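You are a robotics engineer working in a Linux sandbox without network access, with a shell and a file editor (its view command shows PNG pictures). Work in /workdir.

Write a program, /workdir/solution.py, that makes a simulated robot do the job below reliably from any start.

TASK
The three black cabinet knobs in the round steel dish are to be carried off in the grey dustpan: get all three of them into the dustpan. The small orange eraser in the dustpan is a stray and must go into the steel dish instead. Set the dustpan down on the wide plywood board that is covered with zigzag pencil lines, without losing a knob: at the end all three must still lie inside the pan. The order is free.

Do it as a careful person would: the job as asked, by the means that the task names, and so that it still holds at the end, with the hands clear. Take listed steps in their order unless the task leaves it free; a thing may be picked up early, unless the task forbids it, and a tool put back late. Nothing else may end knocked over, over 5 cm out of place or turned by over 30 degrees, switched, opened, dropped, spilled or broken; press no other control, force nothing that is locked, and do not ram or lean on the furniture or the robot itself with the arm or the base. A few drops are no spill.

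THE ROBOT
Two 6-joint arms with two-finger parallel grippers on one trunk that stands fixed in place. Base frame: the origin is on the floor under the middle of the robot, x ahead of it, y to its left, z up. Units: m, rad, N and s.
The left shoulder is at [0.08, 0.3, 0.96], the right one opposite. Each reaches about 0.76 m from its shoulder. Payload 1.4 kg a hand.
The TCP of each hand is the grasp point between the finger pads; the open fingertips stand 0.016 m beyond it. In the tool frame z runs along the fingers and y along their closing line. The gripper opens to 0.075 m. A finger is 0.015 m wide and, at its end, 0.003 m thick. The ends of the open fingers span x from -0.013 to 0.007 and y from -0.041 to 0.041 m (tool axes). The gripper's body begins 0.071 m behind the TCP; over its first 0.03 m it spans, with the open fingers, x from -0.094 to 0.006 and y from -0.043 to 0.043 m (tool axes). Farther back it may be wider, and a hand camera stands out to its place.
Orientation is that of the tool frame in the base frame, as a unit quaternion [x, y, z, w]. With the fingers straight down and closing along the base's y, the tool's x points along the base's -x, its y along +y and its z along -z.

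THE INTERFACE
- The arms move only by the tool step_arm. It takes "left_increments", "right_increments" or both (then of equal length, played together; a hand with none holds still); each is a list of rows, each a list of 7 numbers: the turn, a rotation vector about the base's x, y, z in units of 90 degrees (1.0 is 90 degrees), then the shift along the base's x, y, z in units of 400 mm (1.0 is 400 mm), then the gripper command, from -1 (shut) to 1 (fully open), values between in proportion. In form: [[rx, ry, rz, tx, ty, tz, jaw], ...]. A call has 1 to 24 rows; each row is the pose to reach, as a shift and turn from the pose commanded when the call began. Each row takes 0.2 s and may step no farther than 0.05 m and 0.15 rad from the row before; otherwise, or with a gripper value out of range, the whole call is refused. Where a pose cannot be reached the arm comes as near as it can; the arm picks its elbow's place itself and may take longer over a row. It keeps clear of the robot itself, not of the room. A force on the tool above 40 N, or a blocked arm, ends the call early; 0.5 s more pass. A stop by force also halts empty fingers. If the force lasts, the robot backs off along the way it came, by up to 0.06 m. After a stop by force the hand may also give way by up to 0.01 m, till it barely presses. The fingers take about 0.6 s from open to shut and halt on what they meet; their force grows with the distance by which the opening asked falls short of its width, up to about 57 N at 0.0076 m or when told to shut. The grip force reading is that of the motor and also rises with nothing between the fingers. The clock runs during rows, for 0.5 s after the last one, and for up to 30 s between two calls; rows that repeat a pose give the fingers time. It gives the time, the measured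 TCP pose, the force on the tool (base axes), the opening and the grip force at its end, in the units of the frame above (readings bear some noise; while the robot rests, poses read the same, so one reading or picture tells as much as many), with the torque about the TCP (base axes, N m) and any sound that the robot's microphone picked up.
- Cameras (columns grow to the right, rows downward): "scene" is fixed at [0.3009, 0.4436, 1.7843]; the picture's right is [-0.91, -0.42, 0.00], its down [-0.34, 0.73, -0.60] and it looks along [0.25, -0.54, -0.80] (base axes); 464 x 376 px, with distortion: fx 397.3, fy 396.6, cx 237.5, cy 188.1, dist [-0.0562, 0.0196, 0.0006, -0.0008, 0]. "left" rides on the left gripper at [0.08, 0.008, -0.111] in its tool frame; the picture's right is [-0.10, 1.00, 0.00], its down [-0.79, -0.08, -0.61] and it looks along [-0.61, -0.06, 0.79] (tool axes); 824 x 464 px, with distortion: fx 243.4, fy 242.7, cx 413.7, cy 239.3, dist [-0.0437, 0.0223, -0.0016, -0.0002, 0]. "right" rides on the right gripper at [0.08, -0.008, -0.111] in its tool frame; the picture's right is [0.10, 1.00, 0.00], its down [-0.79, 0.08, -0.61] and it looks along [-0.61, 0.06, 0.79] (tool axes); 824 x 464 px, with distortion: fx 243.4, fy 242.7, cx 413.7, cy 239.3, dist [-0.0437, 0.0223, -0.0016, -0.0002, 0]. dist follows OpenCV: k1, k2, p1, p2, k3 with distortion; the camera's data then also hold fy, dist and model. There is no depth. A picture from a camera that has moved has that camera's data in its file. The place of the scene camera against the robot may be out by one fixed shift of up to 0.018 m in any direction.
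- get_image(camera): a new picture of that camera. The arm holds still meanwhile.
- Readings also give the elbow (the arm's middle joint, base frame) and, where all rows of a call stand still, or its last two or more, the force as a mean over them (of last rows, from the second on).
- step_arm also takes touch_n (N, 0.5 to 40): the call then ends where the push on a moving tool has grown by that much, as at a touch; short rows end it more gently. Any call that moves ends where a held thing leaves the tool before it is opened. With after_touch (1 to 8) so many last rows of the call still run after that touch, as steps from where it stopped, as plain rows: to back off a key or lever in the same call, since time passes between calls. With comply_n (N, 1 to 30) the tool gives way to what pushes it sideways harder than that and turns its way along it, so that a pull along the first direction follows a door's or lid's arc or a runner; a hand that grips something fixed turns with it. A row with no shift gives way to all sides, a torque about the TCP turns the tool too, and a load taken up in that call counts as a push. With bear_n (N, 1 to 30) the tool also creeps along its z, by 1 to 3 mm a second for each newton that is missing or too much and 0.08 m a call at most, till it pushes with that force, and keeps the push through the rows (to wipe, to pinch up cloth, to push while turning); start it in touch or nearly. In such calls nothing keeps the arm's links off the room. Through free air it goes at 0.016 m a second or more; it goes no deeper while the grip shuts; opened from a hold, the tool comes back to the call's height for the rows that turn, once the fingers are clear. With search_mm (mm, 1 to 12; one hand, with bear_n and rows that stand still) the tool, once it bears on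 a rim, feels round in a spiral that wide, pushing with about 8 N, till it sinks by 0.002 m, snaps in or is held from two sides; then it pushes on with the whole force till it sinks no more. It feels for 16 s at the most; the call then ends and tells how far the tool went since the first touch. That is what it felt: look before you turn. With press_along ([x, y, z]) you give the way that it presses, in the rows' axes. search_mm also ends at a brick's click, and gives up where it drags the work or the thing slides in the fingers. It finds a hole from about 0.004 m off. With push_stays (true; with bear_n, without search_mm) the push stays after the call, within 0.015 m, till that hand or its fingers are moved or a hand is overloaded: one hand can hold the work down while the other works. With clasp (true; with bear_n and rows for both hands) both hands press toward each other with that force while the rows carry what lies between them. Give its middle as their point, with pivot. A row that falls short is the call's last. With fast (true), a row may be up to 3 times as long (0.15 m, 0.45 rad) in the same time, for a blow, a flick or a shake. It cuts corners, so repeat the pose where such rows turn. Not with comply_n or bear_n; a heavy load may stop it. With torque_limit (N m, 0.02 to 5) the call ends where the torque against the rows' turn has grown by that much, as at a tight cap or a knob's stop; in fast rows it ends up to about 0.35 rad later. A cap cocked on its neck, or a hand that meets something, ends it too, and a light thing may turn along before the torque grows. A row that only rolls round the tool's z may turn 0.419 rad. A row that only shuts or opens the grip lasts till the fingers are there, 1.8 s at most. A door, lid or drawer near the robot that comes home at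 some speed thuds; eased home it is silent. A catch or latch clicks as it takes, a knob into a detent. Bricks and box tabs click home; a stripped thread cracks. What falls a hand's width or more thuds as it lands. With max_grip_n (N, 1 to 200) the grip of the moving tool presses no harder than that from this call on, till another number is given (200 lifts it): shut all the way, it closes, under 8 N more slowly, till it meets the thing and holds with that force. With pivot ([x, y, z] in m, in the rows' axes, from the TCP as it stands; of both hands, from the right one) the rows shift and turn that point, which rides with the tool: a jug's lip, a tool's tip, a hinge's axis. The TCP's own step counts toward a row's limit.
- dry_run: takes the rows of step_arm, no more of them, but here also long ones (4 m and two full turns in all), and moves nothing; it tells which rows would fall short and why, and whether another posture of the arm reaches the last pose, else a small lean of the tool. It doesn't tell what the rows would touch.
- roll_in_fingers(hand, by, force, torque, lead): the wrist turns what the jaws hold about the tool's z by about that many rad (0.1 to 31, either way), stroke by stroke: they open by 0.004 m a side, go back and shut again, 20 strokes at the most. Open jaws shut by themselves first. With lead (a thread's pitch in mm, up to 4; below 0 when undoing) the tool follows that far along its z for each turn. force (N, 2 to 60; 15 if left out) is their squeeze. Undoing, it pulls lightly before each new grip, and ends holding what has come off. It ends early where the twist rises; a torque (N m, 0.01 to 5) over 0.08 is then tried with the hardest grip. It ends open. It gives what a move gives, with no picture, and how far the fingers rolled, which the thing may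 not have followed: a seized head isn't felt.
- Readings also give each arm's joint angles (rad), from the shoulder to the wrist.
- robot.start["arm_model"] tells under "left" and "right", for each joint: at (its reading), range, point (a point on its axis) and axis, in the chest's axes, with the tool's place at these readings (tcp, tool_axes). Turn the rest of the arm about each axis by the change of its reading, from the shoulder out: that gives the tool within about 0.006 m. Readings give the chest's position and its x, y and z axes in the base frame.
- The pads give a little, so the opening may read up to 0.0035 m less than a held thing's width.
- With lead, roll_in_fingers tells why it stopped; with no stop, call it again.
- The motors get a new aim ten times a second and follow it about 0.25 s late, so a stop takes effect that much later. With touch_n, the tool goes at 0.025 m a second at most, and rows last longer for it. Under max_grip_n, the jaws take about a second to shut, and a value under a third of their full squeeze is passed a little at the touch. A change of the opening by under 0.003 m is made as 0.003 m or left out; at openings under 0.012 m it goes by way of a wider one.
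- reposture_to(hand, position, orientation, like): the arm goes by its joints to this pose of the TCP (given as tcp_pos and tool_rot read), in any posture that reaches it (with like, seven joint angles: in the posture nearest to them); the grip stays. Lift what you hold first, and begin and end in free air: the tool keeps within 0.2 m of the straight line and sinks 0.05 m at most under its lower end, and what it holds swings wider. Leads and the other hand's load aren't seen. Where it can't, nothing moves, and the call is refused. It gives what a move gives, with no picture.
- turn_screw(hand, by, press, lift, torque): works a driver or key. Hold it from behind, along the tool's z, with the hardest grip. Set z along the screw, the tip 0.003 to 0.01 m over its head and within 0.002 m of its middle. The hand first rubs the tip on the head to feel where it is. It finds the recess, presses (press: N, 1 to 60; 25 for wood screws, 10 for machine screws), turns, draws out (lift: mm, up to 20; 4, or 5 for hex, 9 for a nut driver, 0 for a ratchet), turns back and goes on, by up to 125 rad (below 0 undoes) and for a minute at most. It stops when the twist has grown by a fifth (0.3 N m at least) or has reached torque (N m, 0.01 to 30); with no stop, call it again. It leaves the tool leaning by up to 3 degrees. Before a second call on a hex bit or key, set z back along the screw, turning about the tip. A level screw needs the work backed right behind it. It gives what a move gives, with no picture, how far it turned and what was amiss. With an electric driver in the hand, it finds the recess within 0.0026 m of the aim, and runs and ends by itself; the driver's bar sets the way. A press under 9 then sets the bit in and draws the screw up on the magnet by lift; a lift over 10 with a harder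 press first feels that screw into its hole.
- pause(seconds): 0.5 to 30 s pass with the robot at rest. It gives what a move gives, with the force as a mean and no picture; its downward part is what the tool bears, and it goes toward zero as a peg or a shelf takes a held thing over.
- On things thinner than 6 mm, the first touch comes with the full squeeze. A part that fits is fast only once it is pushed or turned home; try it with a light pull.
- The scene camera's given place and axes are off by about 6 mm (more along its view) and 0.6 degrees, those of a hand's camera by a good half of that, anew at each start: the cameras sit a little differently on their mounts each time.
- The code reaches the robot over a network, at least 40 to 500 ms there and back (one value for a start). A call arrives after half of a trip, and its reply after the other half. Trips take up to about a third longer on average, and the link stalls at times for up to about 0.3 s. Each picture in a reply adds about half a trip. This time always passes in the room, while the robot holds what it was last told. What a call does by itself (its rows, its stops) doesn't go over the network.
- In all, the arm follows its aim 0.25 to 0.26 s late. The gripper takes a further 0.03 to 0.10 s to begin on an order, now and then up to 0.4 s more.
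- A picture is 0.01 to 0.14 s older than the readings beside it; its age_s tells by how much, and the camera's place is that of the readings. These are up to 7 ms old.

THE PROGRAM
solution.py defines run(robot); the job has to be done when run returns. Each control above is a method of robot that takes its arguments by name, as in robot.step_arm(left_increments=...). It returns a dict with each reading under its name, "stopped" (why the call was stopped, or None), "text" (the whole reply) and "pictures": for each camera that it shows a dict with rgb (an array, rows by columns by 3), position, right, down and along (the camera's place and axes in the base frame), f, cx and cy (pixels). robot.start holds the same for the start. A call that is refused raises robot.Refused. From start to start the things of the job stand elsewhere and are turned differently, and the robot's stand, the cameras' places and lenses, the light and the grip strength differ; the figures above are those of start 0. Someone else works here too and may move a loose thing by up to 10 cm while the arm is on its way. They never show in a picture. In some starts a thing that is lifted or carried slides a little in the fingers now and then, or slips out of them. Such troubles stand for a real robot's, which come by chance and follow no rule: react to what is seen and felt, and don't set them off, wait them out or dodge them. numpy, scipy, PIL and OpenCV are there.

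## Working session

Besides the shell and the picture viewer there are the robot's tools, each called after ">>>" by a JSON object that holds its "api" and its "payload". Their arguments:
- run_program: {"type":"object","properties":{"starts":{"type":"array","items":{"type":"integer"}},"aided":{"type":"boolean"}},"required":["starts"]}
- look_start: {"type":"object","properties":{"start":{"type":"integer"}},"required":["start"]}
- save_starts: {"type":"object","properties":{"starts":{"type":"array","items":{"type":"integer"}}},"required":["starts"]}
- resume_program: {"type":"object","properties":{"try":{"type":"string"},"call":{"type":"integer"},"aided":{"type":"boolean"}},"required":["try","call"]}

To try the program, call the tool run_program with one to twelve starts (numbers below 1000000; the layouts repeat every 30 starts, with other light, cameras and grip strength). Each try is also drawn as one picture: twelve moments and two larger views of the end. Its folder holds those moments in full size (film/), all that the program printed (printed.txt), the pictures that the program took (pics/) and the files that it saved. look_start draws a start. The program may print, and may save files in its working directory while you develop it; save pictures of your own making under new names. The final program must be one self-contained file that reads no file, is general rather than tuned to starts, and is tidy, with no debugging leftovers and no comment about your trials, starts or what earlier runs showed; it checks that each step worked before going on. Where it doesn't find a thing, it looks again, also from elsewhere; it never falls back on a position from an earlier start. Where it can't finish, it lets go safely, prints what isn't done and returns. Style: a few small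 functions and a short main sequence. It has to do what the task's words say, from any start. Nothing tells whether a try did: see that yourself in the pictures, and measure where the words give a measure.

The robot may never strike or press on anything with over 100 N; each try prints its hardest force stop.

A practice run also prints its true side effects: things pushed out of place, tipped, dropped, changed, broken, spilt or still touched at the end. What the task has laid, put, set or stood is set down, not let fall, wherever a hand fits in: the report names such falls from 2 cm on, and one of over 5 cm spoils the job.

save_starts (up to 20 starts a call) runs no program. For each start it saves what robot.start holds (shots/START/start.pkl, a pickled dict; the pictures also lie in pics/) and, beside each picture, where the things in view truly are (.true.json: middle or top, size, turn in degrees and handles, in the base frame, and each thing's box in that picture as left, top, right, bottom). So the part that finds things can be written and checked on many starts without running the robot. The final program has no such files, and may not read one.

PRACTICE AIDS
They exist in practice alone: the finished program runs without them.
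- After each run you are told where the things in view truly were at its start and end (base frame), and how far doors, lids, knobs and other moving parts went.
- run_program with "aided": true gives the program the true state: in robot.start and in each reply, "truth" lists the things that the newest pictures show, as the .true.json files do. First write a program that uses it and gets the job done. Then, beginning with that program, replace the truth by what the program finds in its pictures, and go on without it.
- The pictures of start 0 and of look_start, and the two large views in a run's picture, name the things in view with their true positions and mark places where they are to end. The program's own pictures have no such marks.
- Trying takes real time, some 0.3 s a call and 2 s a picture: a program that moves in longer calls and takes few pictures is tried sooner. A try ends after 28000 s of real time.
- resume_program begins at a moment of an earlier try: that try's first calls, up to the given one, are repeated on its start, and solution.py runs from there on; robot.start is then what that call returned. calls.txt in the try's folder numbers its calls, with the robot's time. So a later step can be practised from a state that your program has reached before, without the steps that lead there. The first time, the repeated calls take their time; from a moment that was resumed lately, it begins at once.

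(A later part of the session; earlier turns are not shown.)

```bash
cd /workdir && ls -la . dev runs && cat dev/vis.py
```

```text
.:
total 48
drwxr-xr-x  7 agent agent  4096 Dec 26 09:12 .
drwxr-xr-x 22 root  root   4096 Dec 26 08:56 ..
drwxr-xr-x  2 agent agent  4096 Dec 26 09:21 dev
drwxr-xr-x  2 agent agent  4096 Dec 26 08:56 pics
drwxr-xr-x  7 agent agent  4096 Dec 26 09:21 runs
drwxr-xr-x 42 agent agent  4096 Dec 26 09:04 shots
-rw-r--r--  1 agent agent 15215 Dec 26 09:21 solution.py
drwxr-xr-x  3 agent agent  4096 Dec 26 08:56 start0

dev:
total 13432
drwxr-xr-x 2 agent agent    4096 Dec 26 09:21 .
drwxr-xr-x 7 agent agent    4096 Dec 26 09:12 ..
-rw-r--r-- 1 agent agent    2145 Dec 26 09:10 ba.py
-rw-r--r-- 1 agent agent     530 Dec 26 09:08 cam.py
-rw-r--r-- 1 agent agent    1289 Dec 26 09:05 kin.py
-rw-r--r-- 1 agent agent   37569 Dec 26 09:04 layouts.txt
-rw-r--r-- 1 agent agent    1570 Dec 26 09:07 lib0.py
-rw-r--r-- 1 agent agent    4082 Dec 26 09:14 lib1.py
-rw-r--r-- 1 agent agent    5953 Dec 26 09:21 lib2.py
-rw-r--r-- 1 agent agent 2712914 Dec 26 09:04 m0.png
-rw-r--r-- 1 agent agent 2838554 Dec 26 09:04 m1.png
-rw-r--r-- 1 agent agent 2760589 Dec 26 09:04 m2.png
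-rw-r--r-- 1 agent agent 2738270 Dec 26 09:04 m3.png
-rw-r--r-- 1 agent agent    3147 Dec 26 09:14 main1.py
-rw-r--r-- 1 agent agent    4742 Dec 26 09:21 main2.py
-rw-r--r-- 1 agent agent    2579 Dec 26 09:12 refine.py
-rw-r--r-- 1 agent agent     338 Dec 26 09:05 t1.py
-rw-r--r-- 1 agent agent     919 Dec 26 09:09 t2.py
-rw-r--r-- 1 agent agent     956 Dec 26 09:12 t3.py
-rw-r--r-- 1 agent agent    1633 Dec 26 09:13 t4.py
-rw-r--r-- 1 agent agent    4520 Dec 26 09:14 vis.py
-rw-r--r-- 1 agent agent 2572038 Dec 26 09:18 z.png
-rw-r--r-- 1 agent agent     648 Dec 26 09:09 zoom.py

runs:
total 28
drwxr-xr-x 7 agent agent 4096 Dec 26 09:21 .
drwxr-xr-x 7 agent agent 4096 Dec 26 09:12 ..
drwxr-xr-x 4 agent agent 4096 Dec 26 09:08 003_start0
drwxr-xr-x 4 agent agent 4096 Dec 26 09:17 004_start0
drwxr-xr-x 4 agent agent 4096 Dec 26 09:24 005_start0
drwxr-xr-x 4 agent agent 4096 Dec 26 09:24 005_start15
drwxr-xr-x 4 agent agent 4096 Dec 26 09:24 005_start3
import cv2
import numpy as np
from scipy.spatial.transform import Rotation as Rot

class View:
    def __init__(self, pic, blind=None):
        self.pic = pic
        self.axes = Rot.from_matrix(np.array([pic['right'], pic['down'], pic['along']]).T)
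        self.place = np.array(pic['position'], float)
        self.log = np.log(cv2.GaussianBlur(pic['rgb'].astype(np.float32), (0, 0), 0.7) + 15)
        self.usable = np.zeros(pic['rgb'].shape[:2], np.uint8)
        self.usable[3:-3, 3:-3] = 1

    def project(self, points, error=np.zeros(6)):
        p = self.pic
        c = (points - self.place - error[3:]) @ (Rot.from_rotvec(error[:3]) * self.axes).as_matrix()
        depth = np.maximum(c[..., 2], 1e-3)
        x, y = c[..., 0] / depth, c[..., 1] / depth
        k1, k2, p1, p2, k3 = p['dist']
        r = x * x + y * y
        gain = 1 + r * (k1 + r * (k2 + r * k3))
        u = x * gain + 2 * p1 * x * y + p2 * (r + 2 * x * x)
        v = y * gain + 2 * p2 * x * y + p1 * (r + 2 * y * y)
        uv = np.stack([p['f'] * u + p['cx'], p['fy'] * v + p['cy']], -1)
        return np.where((r < 5)[..., None], uv, -50.0)

def sample(image, uv):
    flat = uv.reshape(-1, uv.shape[-2], 2).astype(np.float32)
    out = cv2.remap(image, flat, None, cv2.INTER_LINEAR)
    return out.reshape(uv.shape[:-1] + image.shape[2:])

def wire(segments, gap=0.008):
    rows = []
    for a, b, face in segments:
        a, b = np.array(a, float), np.array(b, float)
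        n = max(2, int(np.linalg.norm(b - a) / gap))
        rows += [[a + (b - a) * (k + 0.5) / n, (b - a) / np.linalg.norm(b - a), face] for k in range(n)]
    return np.array(rows, float)

def posed(model, pose, z=0.9):
    out = model @ Rot.from_rotvec([0, 0, pose[2]]).as_matrix().T
    out[:, 0] += [pose[0], pose[1], z]
    return out

def edges(view, world, error, reach):
    uv = view.project(world[:, 0], error)
    along = view.project(world[:, 0] + 1e-3 * world[:, 1], error) - uv
    normal = along[:, ::-1] * [1, -1] / (np.linalg.norm(along, axis=1, keepdims=True) + 1e-9)
    steps = np.arange(-reach - 1, reach + 1.1, 0.5)
    line = uv[:, None] + steps[:, None] * normal[:, None]
    seen = (sample(view.usable, line).min(1) > 0) & (((view.place - world[:, 0]) * world[:, 2]).sum(1) >= 0)
    t = normal[:, None, ::-1] * [1, -1]
    profile = sum(sample(view.log, line + k * t) for k in (-1.5, 0, 1.5)) / 3
    d = profile[:, 4:] - profile[:, :-4]
    strength = np.hypot(d.mean(2), 2.5 * (d[..., 0] - d[..., 2]))
    steps = steps[2:-2]
    best = (np.sqrt(strength) * (1 - 0.4 * (steps / reach) ** 2)).argmax(1)
    best_s = strength[np.arange(len(uv)), best]
    return uv + steps[best, None] * normal, normal, seen * best_s / (best_s + 0.08), seen

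from scipy.optimize import least_squares
UP = (0, 0, 1)
def pan_segments():
    S = [((-.094,-.119,.0158),(-.094,.119,.0158),UP),((-.1335,-.121,.001),(-.1335,.121,.001),UP),((.083,-.121,.0473),(.083,.121,.0473),UP),((.080,-.119,.003),(.080,.119,.003),(-1,0,0))]
    for s in (1,-1):
        S += [((-.0843,s*.121,.0119),(.03,s*.121,.0473),UP),((.03,s*.121,.0473),(.083,s*.121,.0473),UP),((0,s*.119,.003),(.08,s*.119,.003),(0,-s,-.15)),((.08,s*.119,.003),(.08,s*.119,.047),(-.05,-s,0))]
    return S
PAN = wire(pan_segments())
def finger_segments(half=0.0375):
    S=[]
    for s in (1,-1):
        o=[(.005,s*(half+.003),.011),(.005,s*(half+.006),-.006),(.005,s*(half+.0205),-.043)]
        i=[(.003,s*half,.0163),(-.006,s*half,.0168),(-.028,s*half,-.013)]
        S+=[(o[0],o[1],(0,0,0)),(o[1],o[2],(0,0,0)),(i[0],i[1],(0,0,0)),(i[1],i[2],(0,0,0))]
    return S
FINGERS = wire(finger_segments(), 0.003)

def fit(view, world_of, start, sigma, reaches):
    """x = camera error (6) + pose"""
    x = np.array(start, float); sigma = np.array(sigma, float); free = sigma > 0
    for reach in reaches:
        target, normal, weight, seen = edges(view, world_of(x[6:]), x[:6], reach)
        def misses(step):
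            y = np.array(start, float); y[free] += step * sigma[free]
            d = ((view.project(world_of(y[6:])[:, 0], y[:6]) - target) * normal).sum(1)
            s = max(1.0, reach / 3)
            return np.r_[weight * d / np.sqrt(d * d + s * s) * 1.0, step * 0.5]
        step = least_squares(misses, (x - start)[free] / sigma[free], max_nfev=10).x
        x = np.array(start, float); x[free] += step * sigma[free]
    d = ((view.project(world_of(x[6:])[:, 0], x[:6]) - target) * normal).sum(1)
    return x, (weight * (abs(d) < 1.5)).sum() / max(1, seen.sum()), seen.sum()
```

```bash
cd /workdir && cat dev/lib2.py && cat dev/main2.py
```

```text
import pickle
TIP=np.array([0,0,.012]); BENCH=.9
LOG=[]
def save(): pickle.dump(LOG,open('log.pkl','wb'))
def turned(yaw,tilt): return Rot.from_euler('ZY',[yaw,np.pi-tilt])
class Arm:
    def __init__(s,robot,h):
        s.r=robot; s.h=h; s.last=robot.start; s.jaw=1; s.err=np.zeros(6); s.side=1 if h=='left' else -1
        s.base=np.array([.06,.3*s.side])
        v=View(robot.start['pictures'][h]); P,R=s.read()
        s.cam=R.inv().apply(v.place-P); s.camR=R.inv()*v.axes; s.cam_true=s.cam.copy()
    def read(s): return np.array(s.last[s.h+'_tcp_pos']),Rot.from_quat(s.last[s.h+'_tool_rot'])
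    def pose(s):
        P,R=s.read(); T=Rot.from_rotvec(s.err[:3])*R
        return P+R.apply(s.cam)+s.err[3:]+T.apply(TIP-s.cam_true),T
    @property
    def width(s): return s.last[s.h+'_grip_width']
    def stretch(s,tip,R):
        W=tip-R.apply([.0438,0,.1784]); out=W[:2]-s.base; r=np.linalg.norm(out); z=R.apply([0,0,1]); z=np.array([z[:2]@out/r,z[2]])
        return np.linalg.norm([r-.02,W[2]-.96]-.074*z/np.linalg.norm(z))
    def tilt(s,stops,least=20,limit=.499):
        for t in np.radians(np.arange(least,58.)):
            if all(s.stretch(np.array(p),turned(y,t))<limit for p,y in stops): break
        return t
    def heading(s,p): return np.arctan2(p[1]-s.base[1],p[0]-s.base[0])
    def lean(s,p,yaw=None,least=20):
        yaw=s.heading(p) if yaw is None else yaw
        return turned(yaw,s.tilt([(p,yaw)],least))
    def rel(s,d,rv=np.zeros(3),step=0.03,**kw):
        d=np.array(d,float); rv=np.array(rv,float)
        n=int(min(24,max(1,np.ceil(np.linalg.norm(d)/step),np.ceil(np.linalg.norm(rv)/0.1))))
        rows=[[*(rv*k/n/(np.pi/2)),*(d*k/n/0.4),s.jaw] for k in range(1,n+1)]
        s.last=s.r.step_arm(**{s.h+'_increments':[[float(v) for v in r] for r in rows]},**kw)
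        p,r=s.pose(); h=s.h; o=s.last
        print('%.1f'%o['time_s'],h[0],'d',(d*1000).round(0),'at',p.round(4),np.round(r.as_euler('ZYX',degrees=True),1),'F',o[h+'_force'],'T',o[h+'_wrist_torque'],'w',o[h+'_grip_width'],o[h+'_finger_force'],'q4 %.2f'%o[h+'_joint angles'][3],o['stopped'] or '',[l for l in o['text'].split('\n') if not l.startswith(('left_','right_','time_s','chest')) and 'joints allow' not in l] or '')
        LOG.append(dict(kind='move',hand=h,d=d,rv=rv,reply={k:v for k,v in o.items() if k!='pictures'}))
    def move(s,P,R=None,tol=None,**kw):
        R=s.pose()[1] if R is None else R
        for _ in range(3):
            p,r=s.pose()
            s.rel((np.array(P)-R.apply(TIP))-(p-r.apply(TIP)),(R*r.inv()).as_rotvec(),**kw)
            if tol is None or np.linalg.norm(s.pose()[0]-P)<tol: break
    def lower(s,P,R,give=.012):
        lost=0
        for _ in range(10):
            z=s.pose()[0][2]; gap=z-P[2]
            if gap<.0015 or lost>give: break
            down=np.clip(.65*gap,.004,.03)
            s.move([P[0],P[1],z-down],R,step=.012)
            sunk=z-s.pose()[0][2]; lost=lost+down-sunk if sunk<.3*down else 0
        print('   lowered',((s.pose()[0]-P)*1000).round(1),'lost',round(lost,4))
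    def grip(s,width,**kw):
        s.jaw=width/.0375-1; s.rel([0,0,0],**kw)
    def snap(s,tag='',cam=None):
        cam=cam or s.h
        o=s.r.get_image(camera=cam); p=o['pictures'][cam]
        LOG.append(dict(kind='pic',cam=cam,tag=tag,pic=p,truth=o.get('truth'),err=s.err.copy(),cam_true=s.cam_true.copy(),reply={k:v for k,v in s.last.items() if k!='pictures'}))
        for n in ('dustpan','cabinet knob','eraser','steel parts dish','penciled shelf panel'):
            if things(o['truth'],n): TR[n]=things(o['truth'],n)
        show(tag); v=View(p)
        if cam!='scene':
            F=wire(finger_segments(s.width/2),0.003)[:,0]; tv=s.toolview(p)
            for side in (F[F[:,1]>0],F[F[:,1]<0]):
                m=np.zeros_like(v.usable); cv2.fillConvexPoly(m,cv2.convexHull(tv.project(side).astype(np.int32)),1)
                v.usable[cv2.dilate(m,np.ones((7,7)))>0]=0
            v.usable[280:]=0
        return v
    def toolview(s,p):
        v=View(p); v.place=s.cam_true; v.axes=s.camR; return v
    def calib_fingers(s,v):
        x,q,n=fit(s.toolview(v.pic),lambda _:FINGERS,np.zeros(6),[0,0,0,.004,.004,.004],[14,10,6,3,2])
        s.cam_true=s.cam_true+x[3:]; print('fingers',s.h,(x[3:]*1000).round(1),q,n)
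    def calib(s,v,first=False):
        sig=np.r_[np.radians([3,3,3]),.005,.005,.005] if first else np.r_[np.radians([.7,.7,.7]),.002,.002,.002]
        d=TR['steel parts dish'][0]['centre']
        W=np.concatenate([posed(PAN,pan_pose()),posed(DISH,(d[0],d[1],0))])
        best=None
        for e0 in ([np.r_[np.radians([0,a,b]),0,0,0] for a in (-4,0,4) for b in (-4,0,4)] if first else [s.err]):
            r=fit(v,lambda _:W,e0,sig,[20,14,10,6,4,2] if first else [10,6,4,2])
            if best is None or r[1]>best[1]: best=r
        x,q,n=best
        if q>.45: s.err=x
        print('calib',s.h,np.degrees(x[:3]).round(2),(x[3:]*1000).round(1),'%.2f'%q,n); LOG[-1]['fit']=best
def ring(r,z,n):
    a=np.linspace(0,2*np.pi,n+1); P=np.c_[r*np.cos(a),r*np.sin(a),0*a+z]
    return [(P[i],P[i+1],UP) for i in range(n)]
DISH=wire(ring(.0735,.041,24))
TR={}; SHOWN={}
def things(tr,name): return [t for t in tr if t['name']==name and 'centre' in t]
def pan_pose():
    t=TR['dustpan'][0]; a=np.radians(t['yaw']+180); a=(a+np.pi)%(2*np.pi)-np.pi
    return np.array([t['centre'][0]-.038*np.cos(a),t['centre'][1]-.038*np.sin(a),a])
def show(tag):
    out=[]
    for n,ts in TR.items():
        for t in ts:
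            key=(n,tuple(t['centre']),t['tilt'])
            if key not in SHOWN: SHOWN[key]=1; out.append('%s %s y%d t%d'%(n.split()[-1],t['centre'],t['yaw'],t['tilt']))
    print('   PIC',tag,'; '.join(out))
def at(pose,x,y,z): return np.array([pose[0]+x*np.cos(pose[2])-y*np.sin(pose[2]),pose[1]+x*np.sin(pose[2])+y*np.cos(pose[2]),z])
def inside(pose,p):
    d=Rot.from_euler('z',-pose[2]).apply([p[0]-pose[0],p[1]-pose[1],0]); return -.09<d[0]<.08 and abs(d[1])<.12
def over(a):
    p,r=a.pose()
    if p[2]<.96: a.move([p[0]-.01,p[1],.98],tol=.012)
    a.jaw=1; a.move([0.45,a.side*0.22,1.09],turned(-a.side*.14,.42))
def approach(a,find,width,tag):
    for _ in range(4):
        P,R=find(); a.jaw=width/.0375-1
        H=P+[0,0,.06]-.025*np.r_[R.apply([0,0,1])[:2]/np.linalg.norm(R.apply([0,0,1])[:2]),0]
        yaw=np.arctan2(*R.apply([0,0,1])[1::-1]); t=np.degrees(np.arccos(-R.apply([0,0,1])[2]))
        a.move(H,a.lean(H,yaw,t)); a.calib(a.snap(tag+'_hover'))
        if np.linalg.norm(find()[0]-P)>.008: continue
        a.move(P+[0,0,.03]+(H-P)*[.3,.3,0],R); a.calib(a.snap(tag+'_near'))
        if np.linalg.norm(find()[0]-P)>.008: continue
        a.lower(P,R); a.snap(tag+'_at')
        if np.linalg.norm(find()[0]-P)>.008: a.move(H,R); continue
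        return P,R
def lift(a,z,least):
    p,r=a.pose(); yaw=np.arctan2(*r.apply([0,0,1])[1::-1]); H=np.array([p[0],p[1],z]); a.move(H,a.lean(H,yaw,least),tol=.006,step=.02)
def run(robot):
    try: job(robot)
    finally: save()
def job(robot):
    Lf,Rt=Arm(robot,'left'),Arm(robot,'right')
    for a in (Lf,Rt):
        p,r=a.pose(); a.move([min(p[0],0.38),p[1],0.985]); over(a)
    Lf.snap('over','scene')
    for a in (Lf,Rt):
        v=a.snap('over'); a.calib_fingers(v); a.calib(v,True)
    for _ in range(9):
        out=sorted([t['centre'] for t in TR['cabinet knob'] if not inside(pan_pose(),t['centre'])])
        d=TR['steel parts dish'][0]['centre']; e=TR['eraser'][0]['centre']
        if out:
            k=np.array(out[0])
            def find():
                t=min(TR['cabinet knob'],key=lambda t:np.linalg.norm(t['centre']-k)); P=np.array([*t['centre'][:2],t['foot_top_z'][0]+.007]); return P,Lf.lean(P+[0,0,.02])
            P,R=approach(Lf,find,.044,'knob'); Lf.grip(0,max_grip_n=30); up=Lf.pose()[0][2]-P[2]+.007
            lift(Lf,.968,20); Lf.snap('knob_up')
            if Lf.width>.005:
                others=[t['centre'] for t in TR['cabinet knob']+TR['eraser']]
                spots=[(.035,.012),(.035,-.038),(-.02,.005),(-.02,-.045),(-.02,.055),(.035,.06)]
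                sp=[s for s in spots if min(np.linalg.norm(at(pan_pose(),*s,0)[:2]-o[:2]) for o in others)>.04][0]
                H=at(pan_pose(),sp[0]-.02,sp[1],.968); Lf.move(H,Lf.lean(H),step=.02); Lf.calib(Lf.snap('put_hover'))
                if Lf.width>.005:
                    Q=at(pan_pose(),*sp,.902+up); Lf.lower(Q,Lf.lean(Q+[0,0,.02])); Lf.snap('put_at'); Lf.grip(.044); lift(Lf,.965,20)
        elif np.hypot(e[0]-d[0],e[1]-d[1])>.05:
            def find():
                t=TR['eraser'][0]; yaw=(np.radians(t['yaw'])+np.pi/2)%np.pi-np.pi/2; P=at((*t['centre'][:2],yaw),-.006,0,t['foot_top_z'][0]+.007); return P,Lf.lean(P+[0,0,.02],yaw)
            P,R=approach(Lf,find,.038,'eraser'); Lf.grip(0,max_grip_n=30); up=Lf.pose()[0][2]-P[2]+.007
            t=np.degrees(np.arccos(-R.apply([0,0,1])[2])); lift(Lf,.968,t); Lf.snap('eraser_up')
            if Lf.width>.005:
                H=np.array([d[0]-.015,d[1],.968]); Lf.move(H,Lf.lean(H,None,t),step=.02); Lf.calib(Lf.snap('dish_hover'))
                if Lf.width>.005:
                    d=TR['steel parts dish'][0]['centre']; Q=np.array([d[0],d[1],.912+up]); Lf.lower(Q,Lf.lean(Q,None,t)); Lf.snap('dish_at'); Lf.grip(.04); lift(Lf,.965,20)
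        else: break
        over(Lf); Lf.calib(Lf.snap('over'))
    Lf.move([.42,.36,1.09],turned(0,.42)); Lf.snap('parked','scene')
    for _ in range(3):
        Rt.calib(Rt.snap('over')); b=TR['penciled shelf panel'][0]['centre']; pp=pan_pose()
        if np.hypot(pp[0]-b[0],pp[1]-b[1])<.04: break
        goal=np.array([b[0]-.01,b[1],-.3]); G=(.02,-.12)
        def find():
            pp=pan_pose(); P=at(pp,*G,TR['dustpan'][0]['foot_top_z'][0]+.028)
            return P,turned(pp[2],Rt.tilt([(at(pp,*G,.985),pp[2]),(at(goal,*G,.985),goal[2])],30,.505))
        P,R=approach(Rt,find,.034,'wall'); pp=pan_pose(); Rt.grip(0,max_grip_n=200); Rt.snap('wall_shut'); z0=Rt.pose()[0][2]
        level=Rot.from_rotvec(np.radians([2,-1,0]))
        P=Rt.pose()[0]; Rt.move([P[0],P[1],z0+.042],level*R,tol=.005,step=.008); Rt.snap('wall_up'); Rt.snap('wall_up','scene')
        for k in range(1,7):
            if Rt.width<.001: break
            f=k/6; mid=pp+(goal-pp)*[f**3 if goal[0]>pp[0] else f,f,f]
            Rt.move(at(mid,*G,z0+.042),Rot.from_euler('z',mid[2]-pp[2])*level*R,step=.012); Rt.snap('carry')
        Rt.snap('carry','scene')
        if Rt.width>.001:
            R2=Rot.from_euler('z',goal[2]-pp[2])*R; Rt.lower(at(goal,*G,z0+.016),R2,.018); Rt.snap('set')
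        Rt.grip(.034); p,r=Rt.pose(); Rt.move(p+[-.02,0,.05],r,tol=.01); Rt.jaw=1; Rt.move([0.45,-.33,1.09],turned(0,.42)); Rt.snap('end'); Rt.snap('end','scene')
```

```bash
cd /workdir && cut -c1-220 runs/005_start3/printed.txt | head -150
```

```text
1.4 l d [-17.   0. 111.] at [0.3783 0.2977 0.9787] [ 179.4   -0.8 -179.8] F [-2.4, 0.2, -3.0] T [0.02, -0.05, 0.02] w 0.075 0.0 q4 1.35  
3.3 l d [ 67. -77. 110.] at [0.4499 0.223  1.0966] [ 172.    25.3 -179.7] F [-3.1, 1.6, -3.1] T [-0.05, 0.03, -0.02] w 0.075 0.0 q4 0.85  
4.7 r d [-17.   0. 113.] at [ 0.383  -0.3033  0.9793] [ 179.9   -1.  -179.5] F [-2.2, 0.1, -2.8] T [0.01, -0.05, -0.02] w 0.075 0.0 q4 1.31  
6.6 r d [ 62.  83. 110.] at [ 0.4474 -0.2174  1.0949] [-171.9   25.2  179.8] F [-6.1, -2.8, -5.6] T [0.07, -0.07, 0.07] w 0.075 0.0 q4 0.87  
   PIC over dustpan [0.648, 0.08, 0.932] y-180 t0; knob [0.59, 0.315, 0.926] y0 t0; knob [0.59, 0.265, 0.926] y0 t0; knob [0.64, 0.29, 0.926] y0 t0; eraser [0.65, 0.15, 0.909] y0 t0; dish [0.615, 0.29, 0.921] y0 t0; pane
   PIC over 
fingers left [ 1.6 -3.4 -0.7] 0.8769816196326053 66
calib left [ 0.01 -0.1  -0.95] [-5.5 -2.9  3.2] 0.77 200
   PIC over 
fingers right [3.2 1.7 4. ] 0.8727841810746626 66
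calib right [-2.24 -0.18  2.39] [-3.4  1.   2.6] 0.81 195
9.9 l d [ 119.   45. -119.] at [0.5657 0.263  0.9826] [176.1  25.9 179.5] F [-12.4, 0.3, -5.1] T [-0.02, -0.03, 0.01] w 0.0439 0.0 q4 0.78  
   PIC knob_hover 
calib left [-0.03 -0.37 -1.7 ] [-5.3 -1.8  0.8] 0.80 170
11.2 l d [ 16.   3. -30.] at [0.5823 0.2661 0.9561] [176.   26.4 179.8] F [1.3, -0.8, 1.2] T [0.01, 0.08, 0.0] w 0.0439 0.1 q4 0.78  
   PIC knob_near 
calib left [ 0.06 -0.53 -1.71] [-5.4 -1.7  0.4] 0.78 114
12.7 l d [  8.  -1. -23.] at [0.5911 0.2647 0.935 ] [176.1  26.3 179.8] F [3.4, -1.0, 2.4] T [0.08, 0.05, -0.02] w 0.0439 0.0 q4 0.80  
13.6 l d [-1.  0. -9.] at [0.5901 0.2648 0.9217] [ 176.3   25.4 -179.7] F [4.0, -1.3, 2.1] T [0.06, 0.07, -0.02] w 0.0439 0.0 q4 0.83  
   lowered [ 0.1 -0.2  0.7] lost 0
   PIC knob_at 
15.4 l d [0. 0. 0.] at [0.5912 0.264  0.9213] [ 176.4   25.6 -179.6] F [-7.5, 0.3, 0.4] T [0.0, -0.04, -0.05] w 0.0296 26.2 q4 0.84  
16.7 l d [-1.  0. 46.] at [0.5893 0.2643 0.9557] [ 176.    27.4 -179.7] F [-3.7, 0.1, -3.4] T [-0.02, -0.07, 0.04] w 0.0296 26.4 q4 0.75  
17.6 l d [ 2. -0. 12.] at [0.5908 0.2646 0.9632] [ 175.4   28.2 -180. ] F [-3.0, 0.1, -2.7] T [-0.03, -0.08, 0.03] w 0.0296 26.9 q4 0.73  
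   PIC knob_up knob [0.59, 0.268, 0.967] y0 t3
20.2 l d [  32. -170.    3.] at [0.6218 0.0955 0.9811] [ 160.1   44.2 -179.3] F [0.4, 0.0, 0.5] T [0.02, 0.07, -0.01] w 0.0296 27.0 q4 0.81  
   PIC put_hover knob [0.62, 0.102, 0.983] y-16 t18
calib left [ 0.8  -1.09 -0.9 ] [-7.4  0.1 -2.5] 0.75 146
21.9 l d [ 24.  -8. -30.] at [0.6465 0.0903 0.9518] [160.   43.7 179.2] F [-7.7, 2.6, -2.5] T [0.03, -0.03, 0.0] w 0.0296 26.6 q4 0.51  
23.2 l d [ -1.   2. -28.] at [0.6464 0.0901 0.9158] [160.2  42.4 180. ] F [13.6, -4.6, 2.6] T [0.08, 0.06, 0.02] w 0.0296 26.7 q4 0.68  
24.1 l d [-2.  2. -4.] at [0.6465 0.0909 0.9155] [ 160.5   43.9 -179.9] F [12.2, -3.7, 3.7] T [0.12, 0.09, 0.08] w 0.0296 27.4 q4 0.78  
24.9 l d [-1.  1. -4.] at [0.6454 0.0913 0.9148] [160.3  43.5 180. ] F [-0.1, 0.6, 0.1] T [0.05, 0.03, -0.02] w 0.0296 26.8 q4 0.78  
25.8 l d [-0.  1. -4.] at [0.6442 0.0915 0.9148] [ 160.3   43.2 -179.9] F [3.3, -0.3, 0.4] T [0.02, -0.06, -0.02] w 0.0296 26.4 q4 0.78  
26.7 l d [ 1.  0. -4.] at [0.6444 0.0916 0.9146] [ 160.5   43.  -179.8] F [2.0, 0.4, 1.1] T [0.01, 0.05, -0.03] w 0.0296 26.7 q4 0.77  
   lowered [-0.6 -0.4  5.3] lost 0.0151
   PIC put_at knob [0.644, 0.092, 0.919] y-16 t15
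28.4 l d [0. 0. 0.] at [0.6445 0.0915 0.9148] [ 160.5   43.  -179.8] F [0.5, -0.9, -0.7] T [0.01, -0.01, 0.0] w 0.0437 0.1 q4 0.77  
29.6 l d [-0.  0. 50.] at [0.6435 0.0931 0.9433] [ 160.5   44.  -179.9] F [0.7, 0.0, -1.6] T [-0.05, -0.04, 0.03] w 0.0437 0.0 q4 0.68  
30.7 l d [ 1. -1. 21.] at [0.644  0.0927 0.9629] [ 160.4   45.5 -179.8] F [-2.2, 0.3, -2.4] T [-0.03, -0.03, -0.01] w 0.0437 0.0 q4 0.65  
33.1 l d [-191.  125.  130.] at [0.4587 0.2154 1.0947] [171.   25.9 179.6] F [4.1, -1.7, 2.2] T [-0.03, -0.04, -0.02] w 0.0747 0.0 q4 0.71  ['left hand out of reach, approached as far as the arm can: row 9 (row 9: joint 
   PIC over knob [0.644, 0.092, 0.916] y-16 t0
calib left [-0.07 -0.4  -1.52] [-5.5 -2.8  0.2] 0.79 210
35.5 l d [ 106.  103. -115.] at [0.5588 0.3149 0.9888] [-177.9   25.7 -179.8] F [-3.6, -0.2, -1.7] T [0.0, 0.13, -0.01] w 0.0437 0.0 q4 0.79  
   PIC knob_hover 
calib left [-0.21 -0.45 -1.57] [-5.6 -2.6  0.4] 0.79 158
36.8 l d [ 24.  -0. -38.] at [0.5836 0.3152 0.9506] [-178.    24.9 -179.9] F [-7.2, -0.2, -2.3] T [-0.01, 0.05, -0.03] w 0.0437 0.2 q4 0.71  
   PIC knob_near 
calib left [-0.1  -0.75 -1.44] [-6.3 -1.7  0.4] 0.74 103
38.1 l d [  7.  -1. -20.] at [0.5934 0.3175 0.9367] [-178.1   25.8  179.9] F [4.9, 0.0, 3.2] T [-0.01, 0.05, 0.06] w 0.0437 0.0 q4 0.71  
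39.0 l d [ -3.  -2. -10.] at [0.5897 0.315  0.9222] [-178.6   24.3 -180. ] F [-12.8, -0.6, -2.9] T [0.0, -0.09, 0.0] w 0.0437 0.1 q4 0.76  
   lowered [-0.3 -0.   1.2] lost 0
   PIC knob_at 
40.7 l d [0. 0. 0.] at [0.5898 0.3149 0.9223] [-178.7   24.5 -179.9] F [6.1, 0.4, 3.8] T [-0.03, 0.09, 0.03] w 0.0298 26.5 q4 0.77  
42.0 l d [-1. -0. 45.] at [0.5901 0.3161 0.958 ] [-178.9   26.8  180. ] F [-4.5, -0.3, -3.2] T [0.0, -0.11, 0.06] w 0.0298 26.2 q4 0.67  
42.8 l d [-0. -1. 10.] at [0.5889 0.3151 0.9625] [-178.8   27.1  179.9] F [-0.7, 0.6, -2.5] T [-0.02, -0.02, -0.03] w 0.0298 26.6 q4 0.67  
   PIC knob_up knob [0.589, 0.318, 0.966] y0 t3
46.5 l d [  34. -269.    3.] at [0.6211 0.042  0.9816] [ 156.1   47.2 -179.1] F [-12.6, 6.7, -4.5] T [-0.03, 0.0, -0.02] w 0.0298 26.5 q4 0.72  
   PIC put_hover knob [0.621, 0.048, 0.982] y-26 t22
calib left [ 1.21 -0.71 -1.35] [-5.6  1.2 -0.9] 0.76 116
48.2 l d [ 23.  -4. -30.] at [0.6431 0.0386 0.9494] [155.   47.  179.3] F [-9.2, 3.7, -2.9] T [0.03, 0.05, -0.01] w 0.0298 26.3 q4 0.60  
49.6 l d [  2.   3. -25.] at [0.6472 0.0406 0.9173] [156.   46.8 179.8] F [13.9, -7.5, 2.4] T [0.12, 0.09, 0.01] w 0.0298 26.3 q4 0.74  
50.4 l d [-2.  1. -5.] at [0.647  0.0405 0.9171] [156.   47.9 179.8] F [9.3, -5.2, 1.5] T [0.11, 0.12, -0.03] w 0.0298 26.4 q4 0.81  
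51.3 l d [-2.  1. -4.] at [0.6462 0.0415 0.9165] [ 156.5   48.  -179.7] F [-8.5, 3.3, -1.5] T [0.03, -0.12, 0.0] w 0.0298 26.8 q4 0.84  
52.1 l d [-1.  0. -4.] at [0.6429 0.0433 0.9159] [156.4  46.9 180. ] F [-10.6, 4.0, -2.7] T [-0.05, -0.06, -0.01] w 0.0298 26.8 q4 0.83  
53.0 l d [ 2. -1. -4.] at [0.6456 0.0421 0.9157] [ 156.4   46.8 -179.9] F [-10.7, 4.5, -1.7] T [-0.05, -0.09, 0.02] w 0.0298 26.7 q4 0.78  
   lowered [0.6 0.1 5.4] lost 0.0154
   PIC put_at knob [0.645, 0.042, 0.919] y-26 t18
55.1 l d [0. 0. 0.] at [0.6454 0.0406 0.9164] [156.2  46.9 180. ] F [-0.4, 0.1, -0.1] T [-0.01, 0.01, 0.0] w 0.0438 0.0 q4 0.78  
56.3 l d [-0.  0. 48.] at [0.6465 0.0446 0.9458] [ 156.3   48.2 -179.9] F [0.3, 0.4, -2.8] T [-0.04, -0.07, 0.03] w 0.0438 0.1 q4 0.71  
57.2 l d [-1. -4. 19.] at [0.6462 0.0433 0.9627] [ 156.7   49.8 -179.7] F [1.5, -0.8, -1.8] T [-0.02, -0.05, 0.03] w 0.0438 0.0 q4 0.71  
59.8 l d [-193.  174.  130.] at [0.4515 0.2155 1.0965] [171.9  25.  179.4] F [7.6, -2.2, 5.1] T [0.05, 0.04, 0.0] w 0.0747 0.1 q4 0.75  
   PIC over knob [0.647, 0.041, 0.916] y-26 t0
calib left [-0.06 -0.37 -1.44] [-5.6 -2.5  0.8] 0.78 207
62.6 l d [ 162.   80. -118.] at [0.6125 0.2926 0.988 ] [ 179.2   35.8 -179.8] F [3.2, -0.9, 1.7] T [0.0, 0.05, 0.0] w 0.0452 0.0 q4 0.78  
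   PIC knob_hover 
calib left [ 0.01  0.09 -1.62] [-4.4 -1.7  1.1] 0.76 146
63.9 l d [ 19.  -3. -36.] at [0.6324 0.2923 0.9521] [ 178.9   34.9 -179.8] F [-13.4, -0.1, -4.2] T [0.07, 0.0, 0.02] w 0.0452 0.1 q4 0.76  
   PIC knob_near 
calib left [ 0.04  0.14 -1.71] [-4.  -0.9  1.1] 0.75 135
65.2 l d [  7.  -3. -20.] at [0.6438 0.2908 0.9395] [ 179.    36.  -179.9] F [0.5, 0.9, 1.6] T [0.02, 0.03, -0.02] w 0.0452 0.1 q4 0.76  
66.3 l d [ -4.  -1. -12.] at [0.6402 0.2903 0.9223] [ 179.4   34.8 -179.8] F [6.5, 0.2, 3.7] T [0.02, 0.08, -0.06] w 0.0452 0.0 q4 0.83  
   lowered [0.2 0.3 1.3] lost 0
   PIC knob_at 
68.1 l d [0. 0. 0.] at [0.64   0.291  0.9223] [ 179.4   34.7 -179.8] F [11.5, 0.2, 3.7] T [0.02, 0.07, 0.01] w 0.0298 25.6 q4 0.83  
69.4 l d [-1.  0. 45.] at [0.6363 0.2906 0.9496] [179.2  35.6 179.8] F [8.0, -1.0, 0.1] T [0.01, 0.01, 0.03] w 0.0298 26.1 q4 0.78  
70.7 l d [ 3.  1. 18.] at [0.6408 0.2897 0.9721] [178.9  38.5 179.8] F [14.1, 0.3, 3.1] T [0.01, 0.06, 0.04] w 0.0298 26.3 q4 0.75  
   PIC knob_up knob [0.64, 0.293, 0.975] y0 t4
73.7 l d [ -69. -202.   -3.] at [0.5685 0.0863 0.9801] [ 157.    34.6 -179.9] F [-10.7, 4.5, -4.4] T [-0.03, -0.07, 0.04] w 0.0298 26.3 q4 0.82  
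   PIC put_hover knob [0.569, 0.09, 0.984] y-23 t1
calib left [ 0.53 -0.03 -1.64] [-3.5  1.8  1. ] 0.75 162
75.4 l d [ 21.  -5. -30.] at [0.5904 0.0821 0.9491] [157.6  32.6 179.8] F [-9.9, 4.1, -3.2] T [-0.01, -0.03, -0.05] w 0.0298 26.1 q4 0.58  
76.7 l d [ -0.   3. -25.] at [0.5892 0.0844 0.9144] [158.   31.7 179.9] F [9.4, -5.5, 2.6] T [0.06, 0.07, -0.03] w 0.0298 26.4 q4 0.80  
77.5 l d [ 1.  1. -4.] at [0.5901 0.0835 0.914 ] [ 158.    33.4 -179.7] F [13.2, -5.4, 2.3] T [0.01, 0.12, 0.04] w 0.0298 26.4 q4 0.89  
78.5 l d [-0.  1. -4.] at [0.5906 0.084  0.9127] [ 158.1   33.8 -179.6] F [-1.9, 0.6, -0.2] T [0.0, -0.02, 0.01] w 0.0298 26.4 q4 0.91  
79.3 l d [-1.  1. -4.] at [0.5903 0.0851 0.913 ] [ 157.9   33.6 -180. ] F [4.7, -2.5, 1.5] T [-0.08, 0.02, -0.02] w 0.0298 26.9 q4 0.90  
80.2 l d [-0. -0. -4.] at [0.5904 0.0845 0.9124] [ 157.9   33.6 -180. ] F [-12.6, 4.8, -2.1] T [-0.06, -0.06, -0.05] w 0.0298 26.9 q4 0.90  
81.0 l d [-0.  0. -4.] at [0.5908 0.0847 0.9123] [ 157.9   33.3 -179.9] F [-11.2, 4.8, -1.7] T [-0.02, -0.04, 0.01] w 0.0298 26.5 q4 0.89  
81.9 l d [-1.  0. -4.] at [0.5917 0.0845 0.912 ] [157.9  33.2 180. ] F [-5.9, 1.9, 0.8] T [-0.03, 0.01, -0.04] w 0.0298 26.1 q4 0.87  
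   lowered [ 1.7 -0.5  1.7] lost 0.0152
   PIC put_at knob [0.591, 0.083, 0.916] y-22 t1
83.2 l d [0. 0. 0.] at [0.5941 0.0855 0.9125] [ 158.    33.7 -180. ] F [2.3, -1.5, 5.8] T [0.0, 0.08, 0.0] w 0.0438 0.1 q4 0.88  
84.5 l d [-1.  0. 52.] at [0.5907 0.0877 0.9423] [158.1  34.  179.8] F [11.7, -4.4, 2.8] T [0.02, 0.05, -0.07] w 0.0438 0.0 q4 0.78  
85.6 l d [ 3. -2. 22.] at [0.5921 0.0868 0.964 ] [157.9  36.6 179.8] F [2.8, -0.8, 0.5] T [-0.04, 0.0, 0.02] w 0.0438 0.1 q4 0.79  
87.8 l d [-140.  131.  127.] at [0.4517 0.2174 1.0937] [171.3  24.9 179.6] F [-2.5, 0.8, -4.5] T [0.0, -0.09, -0.03] w 0.0747 0.0 q4 0.82  
   PIC over dustpan [0.648, 0.079, 0.932] y-180 t0; knob [0.647, 0.04, 0.916] y-25 t0; knob [0.591, 0.083, 0.916] y-22 t0; eraser [0.65, 0.149, 0.909] y0 t0
calib left [-0.12 -0.13 -1.6 ] [-4.7 -2.6  1.5] 0.78 206
90.3 l d [ 166.  -64. -126.] at [0.6141 0.1549 0.9776] [-179.2   40.1 -179.1] F [-9.2, 3.7, -2.7] T [0.0, 0.06, -0.05] w 0.0377 0.1 q4 0.85  
   PIC eraser_hover 
calib left [ 0.5   0.39 -0.94] [-2.4 -1.1  1.2] 0.74 153
91.7 l d [ 20.  -9. -36.] at [0.6371 0.1485 0.9387] [-179.6   40.   179.9] F [-10.0, 3.4, -3.0] T [-0.01, 0.05, 0.03] w 0.0377 0.0 q4 0.82  
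   PIC eraser_near 
calib left [ 0.48  0.41 -0.87] [-4.7 -1.2  1.9] 0.73 134
93.1 l d [  9.   1. -19.] at [0.6468 0.1453 0.9247] [-179.9   40.8 -179.7] F [9.4, -2.7, 3.4] T [0.01, 0.11, 0.03] w 0.0377 0.0 q4 0.80  
94.0 l d [-3.  4. -9.] at [0.6452 0.1479 0.9132] [179.4  39.9 179.9] F [10.0, -3.0, 2.5] T [0.04, 0.08, 0.02] w 0.0377 0.1 q4 0.83  
94.8 l d [-1.  1. -4.] at [0.6458 0.1479 0.9128] [ 179.9   40.4 -179.8] F [5.2, -1.4, 1.3] T [0.0, 0.04, 0.03] w 0.0378 0.7 q4 0.85  
95.8 l d [-2.  1. -4.] at [0.6465 0.1481 0.9123] [-179.7   40.9 -179.5] F [-5.1, 1.0, -0.2] T [0.02, -0.08, -0.03] w 0.0377 0.0 q4 0.88  
96.6 l d [-2.  1. -4.] at [0.6452 0.1484 0.9122] [-179.8   40.4 -179.6] F [-8.2, 3.4, -1.0] T [-0.01, -0.09, -0.02] w 0.0378 0.1 q4 0.87  
97.8 l d [-1.  1. -4.] at [0.6456 0.1482 0.9118] [-179.7   40.7 -179.5] F [-12.2, 2.8, -0.9] T [-0.03, -0.1, -0.01] w 0.0378 0.0 q4 0.88  
   lowered [ 1.6 -0.8  1.8] lost 0.0146
   PIC eraser_at 
99.7 l d [0. 0. 0.] at [0.6463 0.1481 0.9121] [-179.6   40.8 -179.4] F [1.0, -0.3, 2.4] T [-0.04, 0.07, -0.04] w 0.0211 26.3 q4 0.88  
100.9 l d [-0.  0. 55.] at [0.6353 0.1542 0.932 ] [179.1  39.  177.9] F [-5.8, 0.5, -2.9] T [-0.05, -0.07, 0.03] w 0.0211 26.3 q4 0.80  
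102.0 l d [10. -6. 35.] at [0.6462 0.1495 0.97  ] [ 180.    44.1 -179.9] F [-4.6, 1.5, -4.5] T [-0.02, -0.03, 0.01] w 0.0211 26.3 q4 0.76  
   PIC eraser_up eraser [0.651, 0.151, 0.966] y-1 t3
104.5 l d [-46. 141.  -1.] at [0.6025 0.2889 0.9742] [ 178.6   40.8 -179.7] F [0.0, -0.8, -1.4] T [0.02, -0.04, 0.11] w 0.0211 25.9 q4 1.22  
   PIC dish_hover eraser [0.606, 0.288, 0.971] y-3 t0
calib left [ 0.31  0.06 -1.66] [-5.4 -1.1  0.9] 0.78 151
106.0 l d [ 13.   3. -30.] at [0.6117 0.2875 0.9541] [178.5  40.5 180. ] F [-10.6, 0.3, -1.8] T [-0.02, 0.04, -0.05] w 0.0211 25.9 q4 1.20  
107.0 l d [  3.   2. -21.] at [0.619  0.2889 0.9371] [ 178.9   40.8 -179.9] F [-6.1, 0.8, -1.1] T [-0.02, 0.0, -0.06] w 0.0211 26.1 q4 1.22  
107.9 l d [ -4.   1. -10.] at [0.6155 0.2902 0.9275] [178.9  40.1 179.9] F [1.6, -0.1, 2.3] T [-0.03, 0.09, 0.01] w 0.0211 26.3 q4 1.25  
108.8 l d [-1. -0. -4.] at [0.6154 0.2903 0.9225] [178.9  40.1 179.9] F [-7.9, -0.6, -0.6] T [0.03, -0.09, -0.06] w 0.0211 26.4 q4 1.27  
   lowered [0.4 0.3 1.4] lost 0
   PIC dish_at eraser [0.62, 0.291, 0.921] y-1 t1
110.1 l d [0. 0. 0.] at [0.6155 0.2903 0.9226] [179.1  40.1 180. ] F [-3.0, -0.6, 0.1] T [-0.03, 0.0, -0.02] w 0.04 0.1 q4 1.27  
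111.4 l d [ 1. -0. 43.] at [0.6153 0.2914 0.9645] [179.   33.2 179.8] F [-10.1, 0.3, -3.9] T [0.0, -0.1, -0.07] w 0.04 0.0 q4 0.77  
113.6 l d [-164.  -71.  126.] at [0.4507 0.2233 1.0829] [171.9  22.6 179.4] F [4.1, -0.1, 2.2] T [-0.03, -0.03, -0.05] w 0.075 0.0 q4 0.83  
   PIC over eraser [0.62, 0.291, 0.92] y-1 t0
calib left [-0.11 -0.13 -1.1 ] [-5.  -2.2  1.9] 0.78 196
115.5 l d [-32. 137.   5.] at [0.4188 0.3581 1.0899] [-179.6   24.4  179.8] F [6.0, 1.1, 4.9] T [-0.01, -0.02, 0.02] w 0.075 0.0 q4 1.08  
   PIC parked 
   PIC over 
calib right [-2.26 -0.16  2.42] [-3.8  2.1  2.3] 0.80 206
118.4 r d [ 157.  174. -117.] at [ 0.6001 -0.0414  0.9929] [-179.6   51.   179.2] F [-0.3, -0.2, 0.3] T [-0.05, 0.12, 0.09] w 0.0337 0.0 q4 0.98  
   PIC wall_hover 
calib right [-1.59  1.76  1.48] [-4.  -0.6  1.2] 0.55 125
119.8 r d [ 23.   6. -29.] at [ 0.622  -0.0389  0.9558] [179.9  50.7 179.5] F [-11.5, -7.5, -2.5] T [0.03, 0.05, 0.02] w 0.0337 0.0 q4 0.96  
   PIC wall_near 
calib right [-1.76  1.93  1.44] [-3.7 -2.1  0.1] 0.66 122
121.1 r d [  8.  -0. -17.] at [ 0.6317 -0.038   0.9419] [179.4  51.4 179.2] F [-0.2, 1.0, 1.2] T [-0.03, 0.1, -0.02] w 0.0337 0.0 q4 0.96  
122.0 r d [-2. -3. -9.] at [ 0.6308 -0.0409  0.9319] [179.7  51.3 179.9] F [2.5, 2.5, 2.1] T [0.01, 0.06, 0.03] w 0.0337 0.0 q4 1.00  
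```

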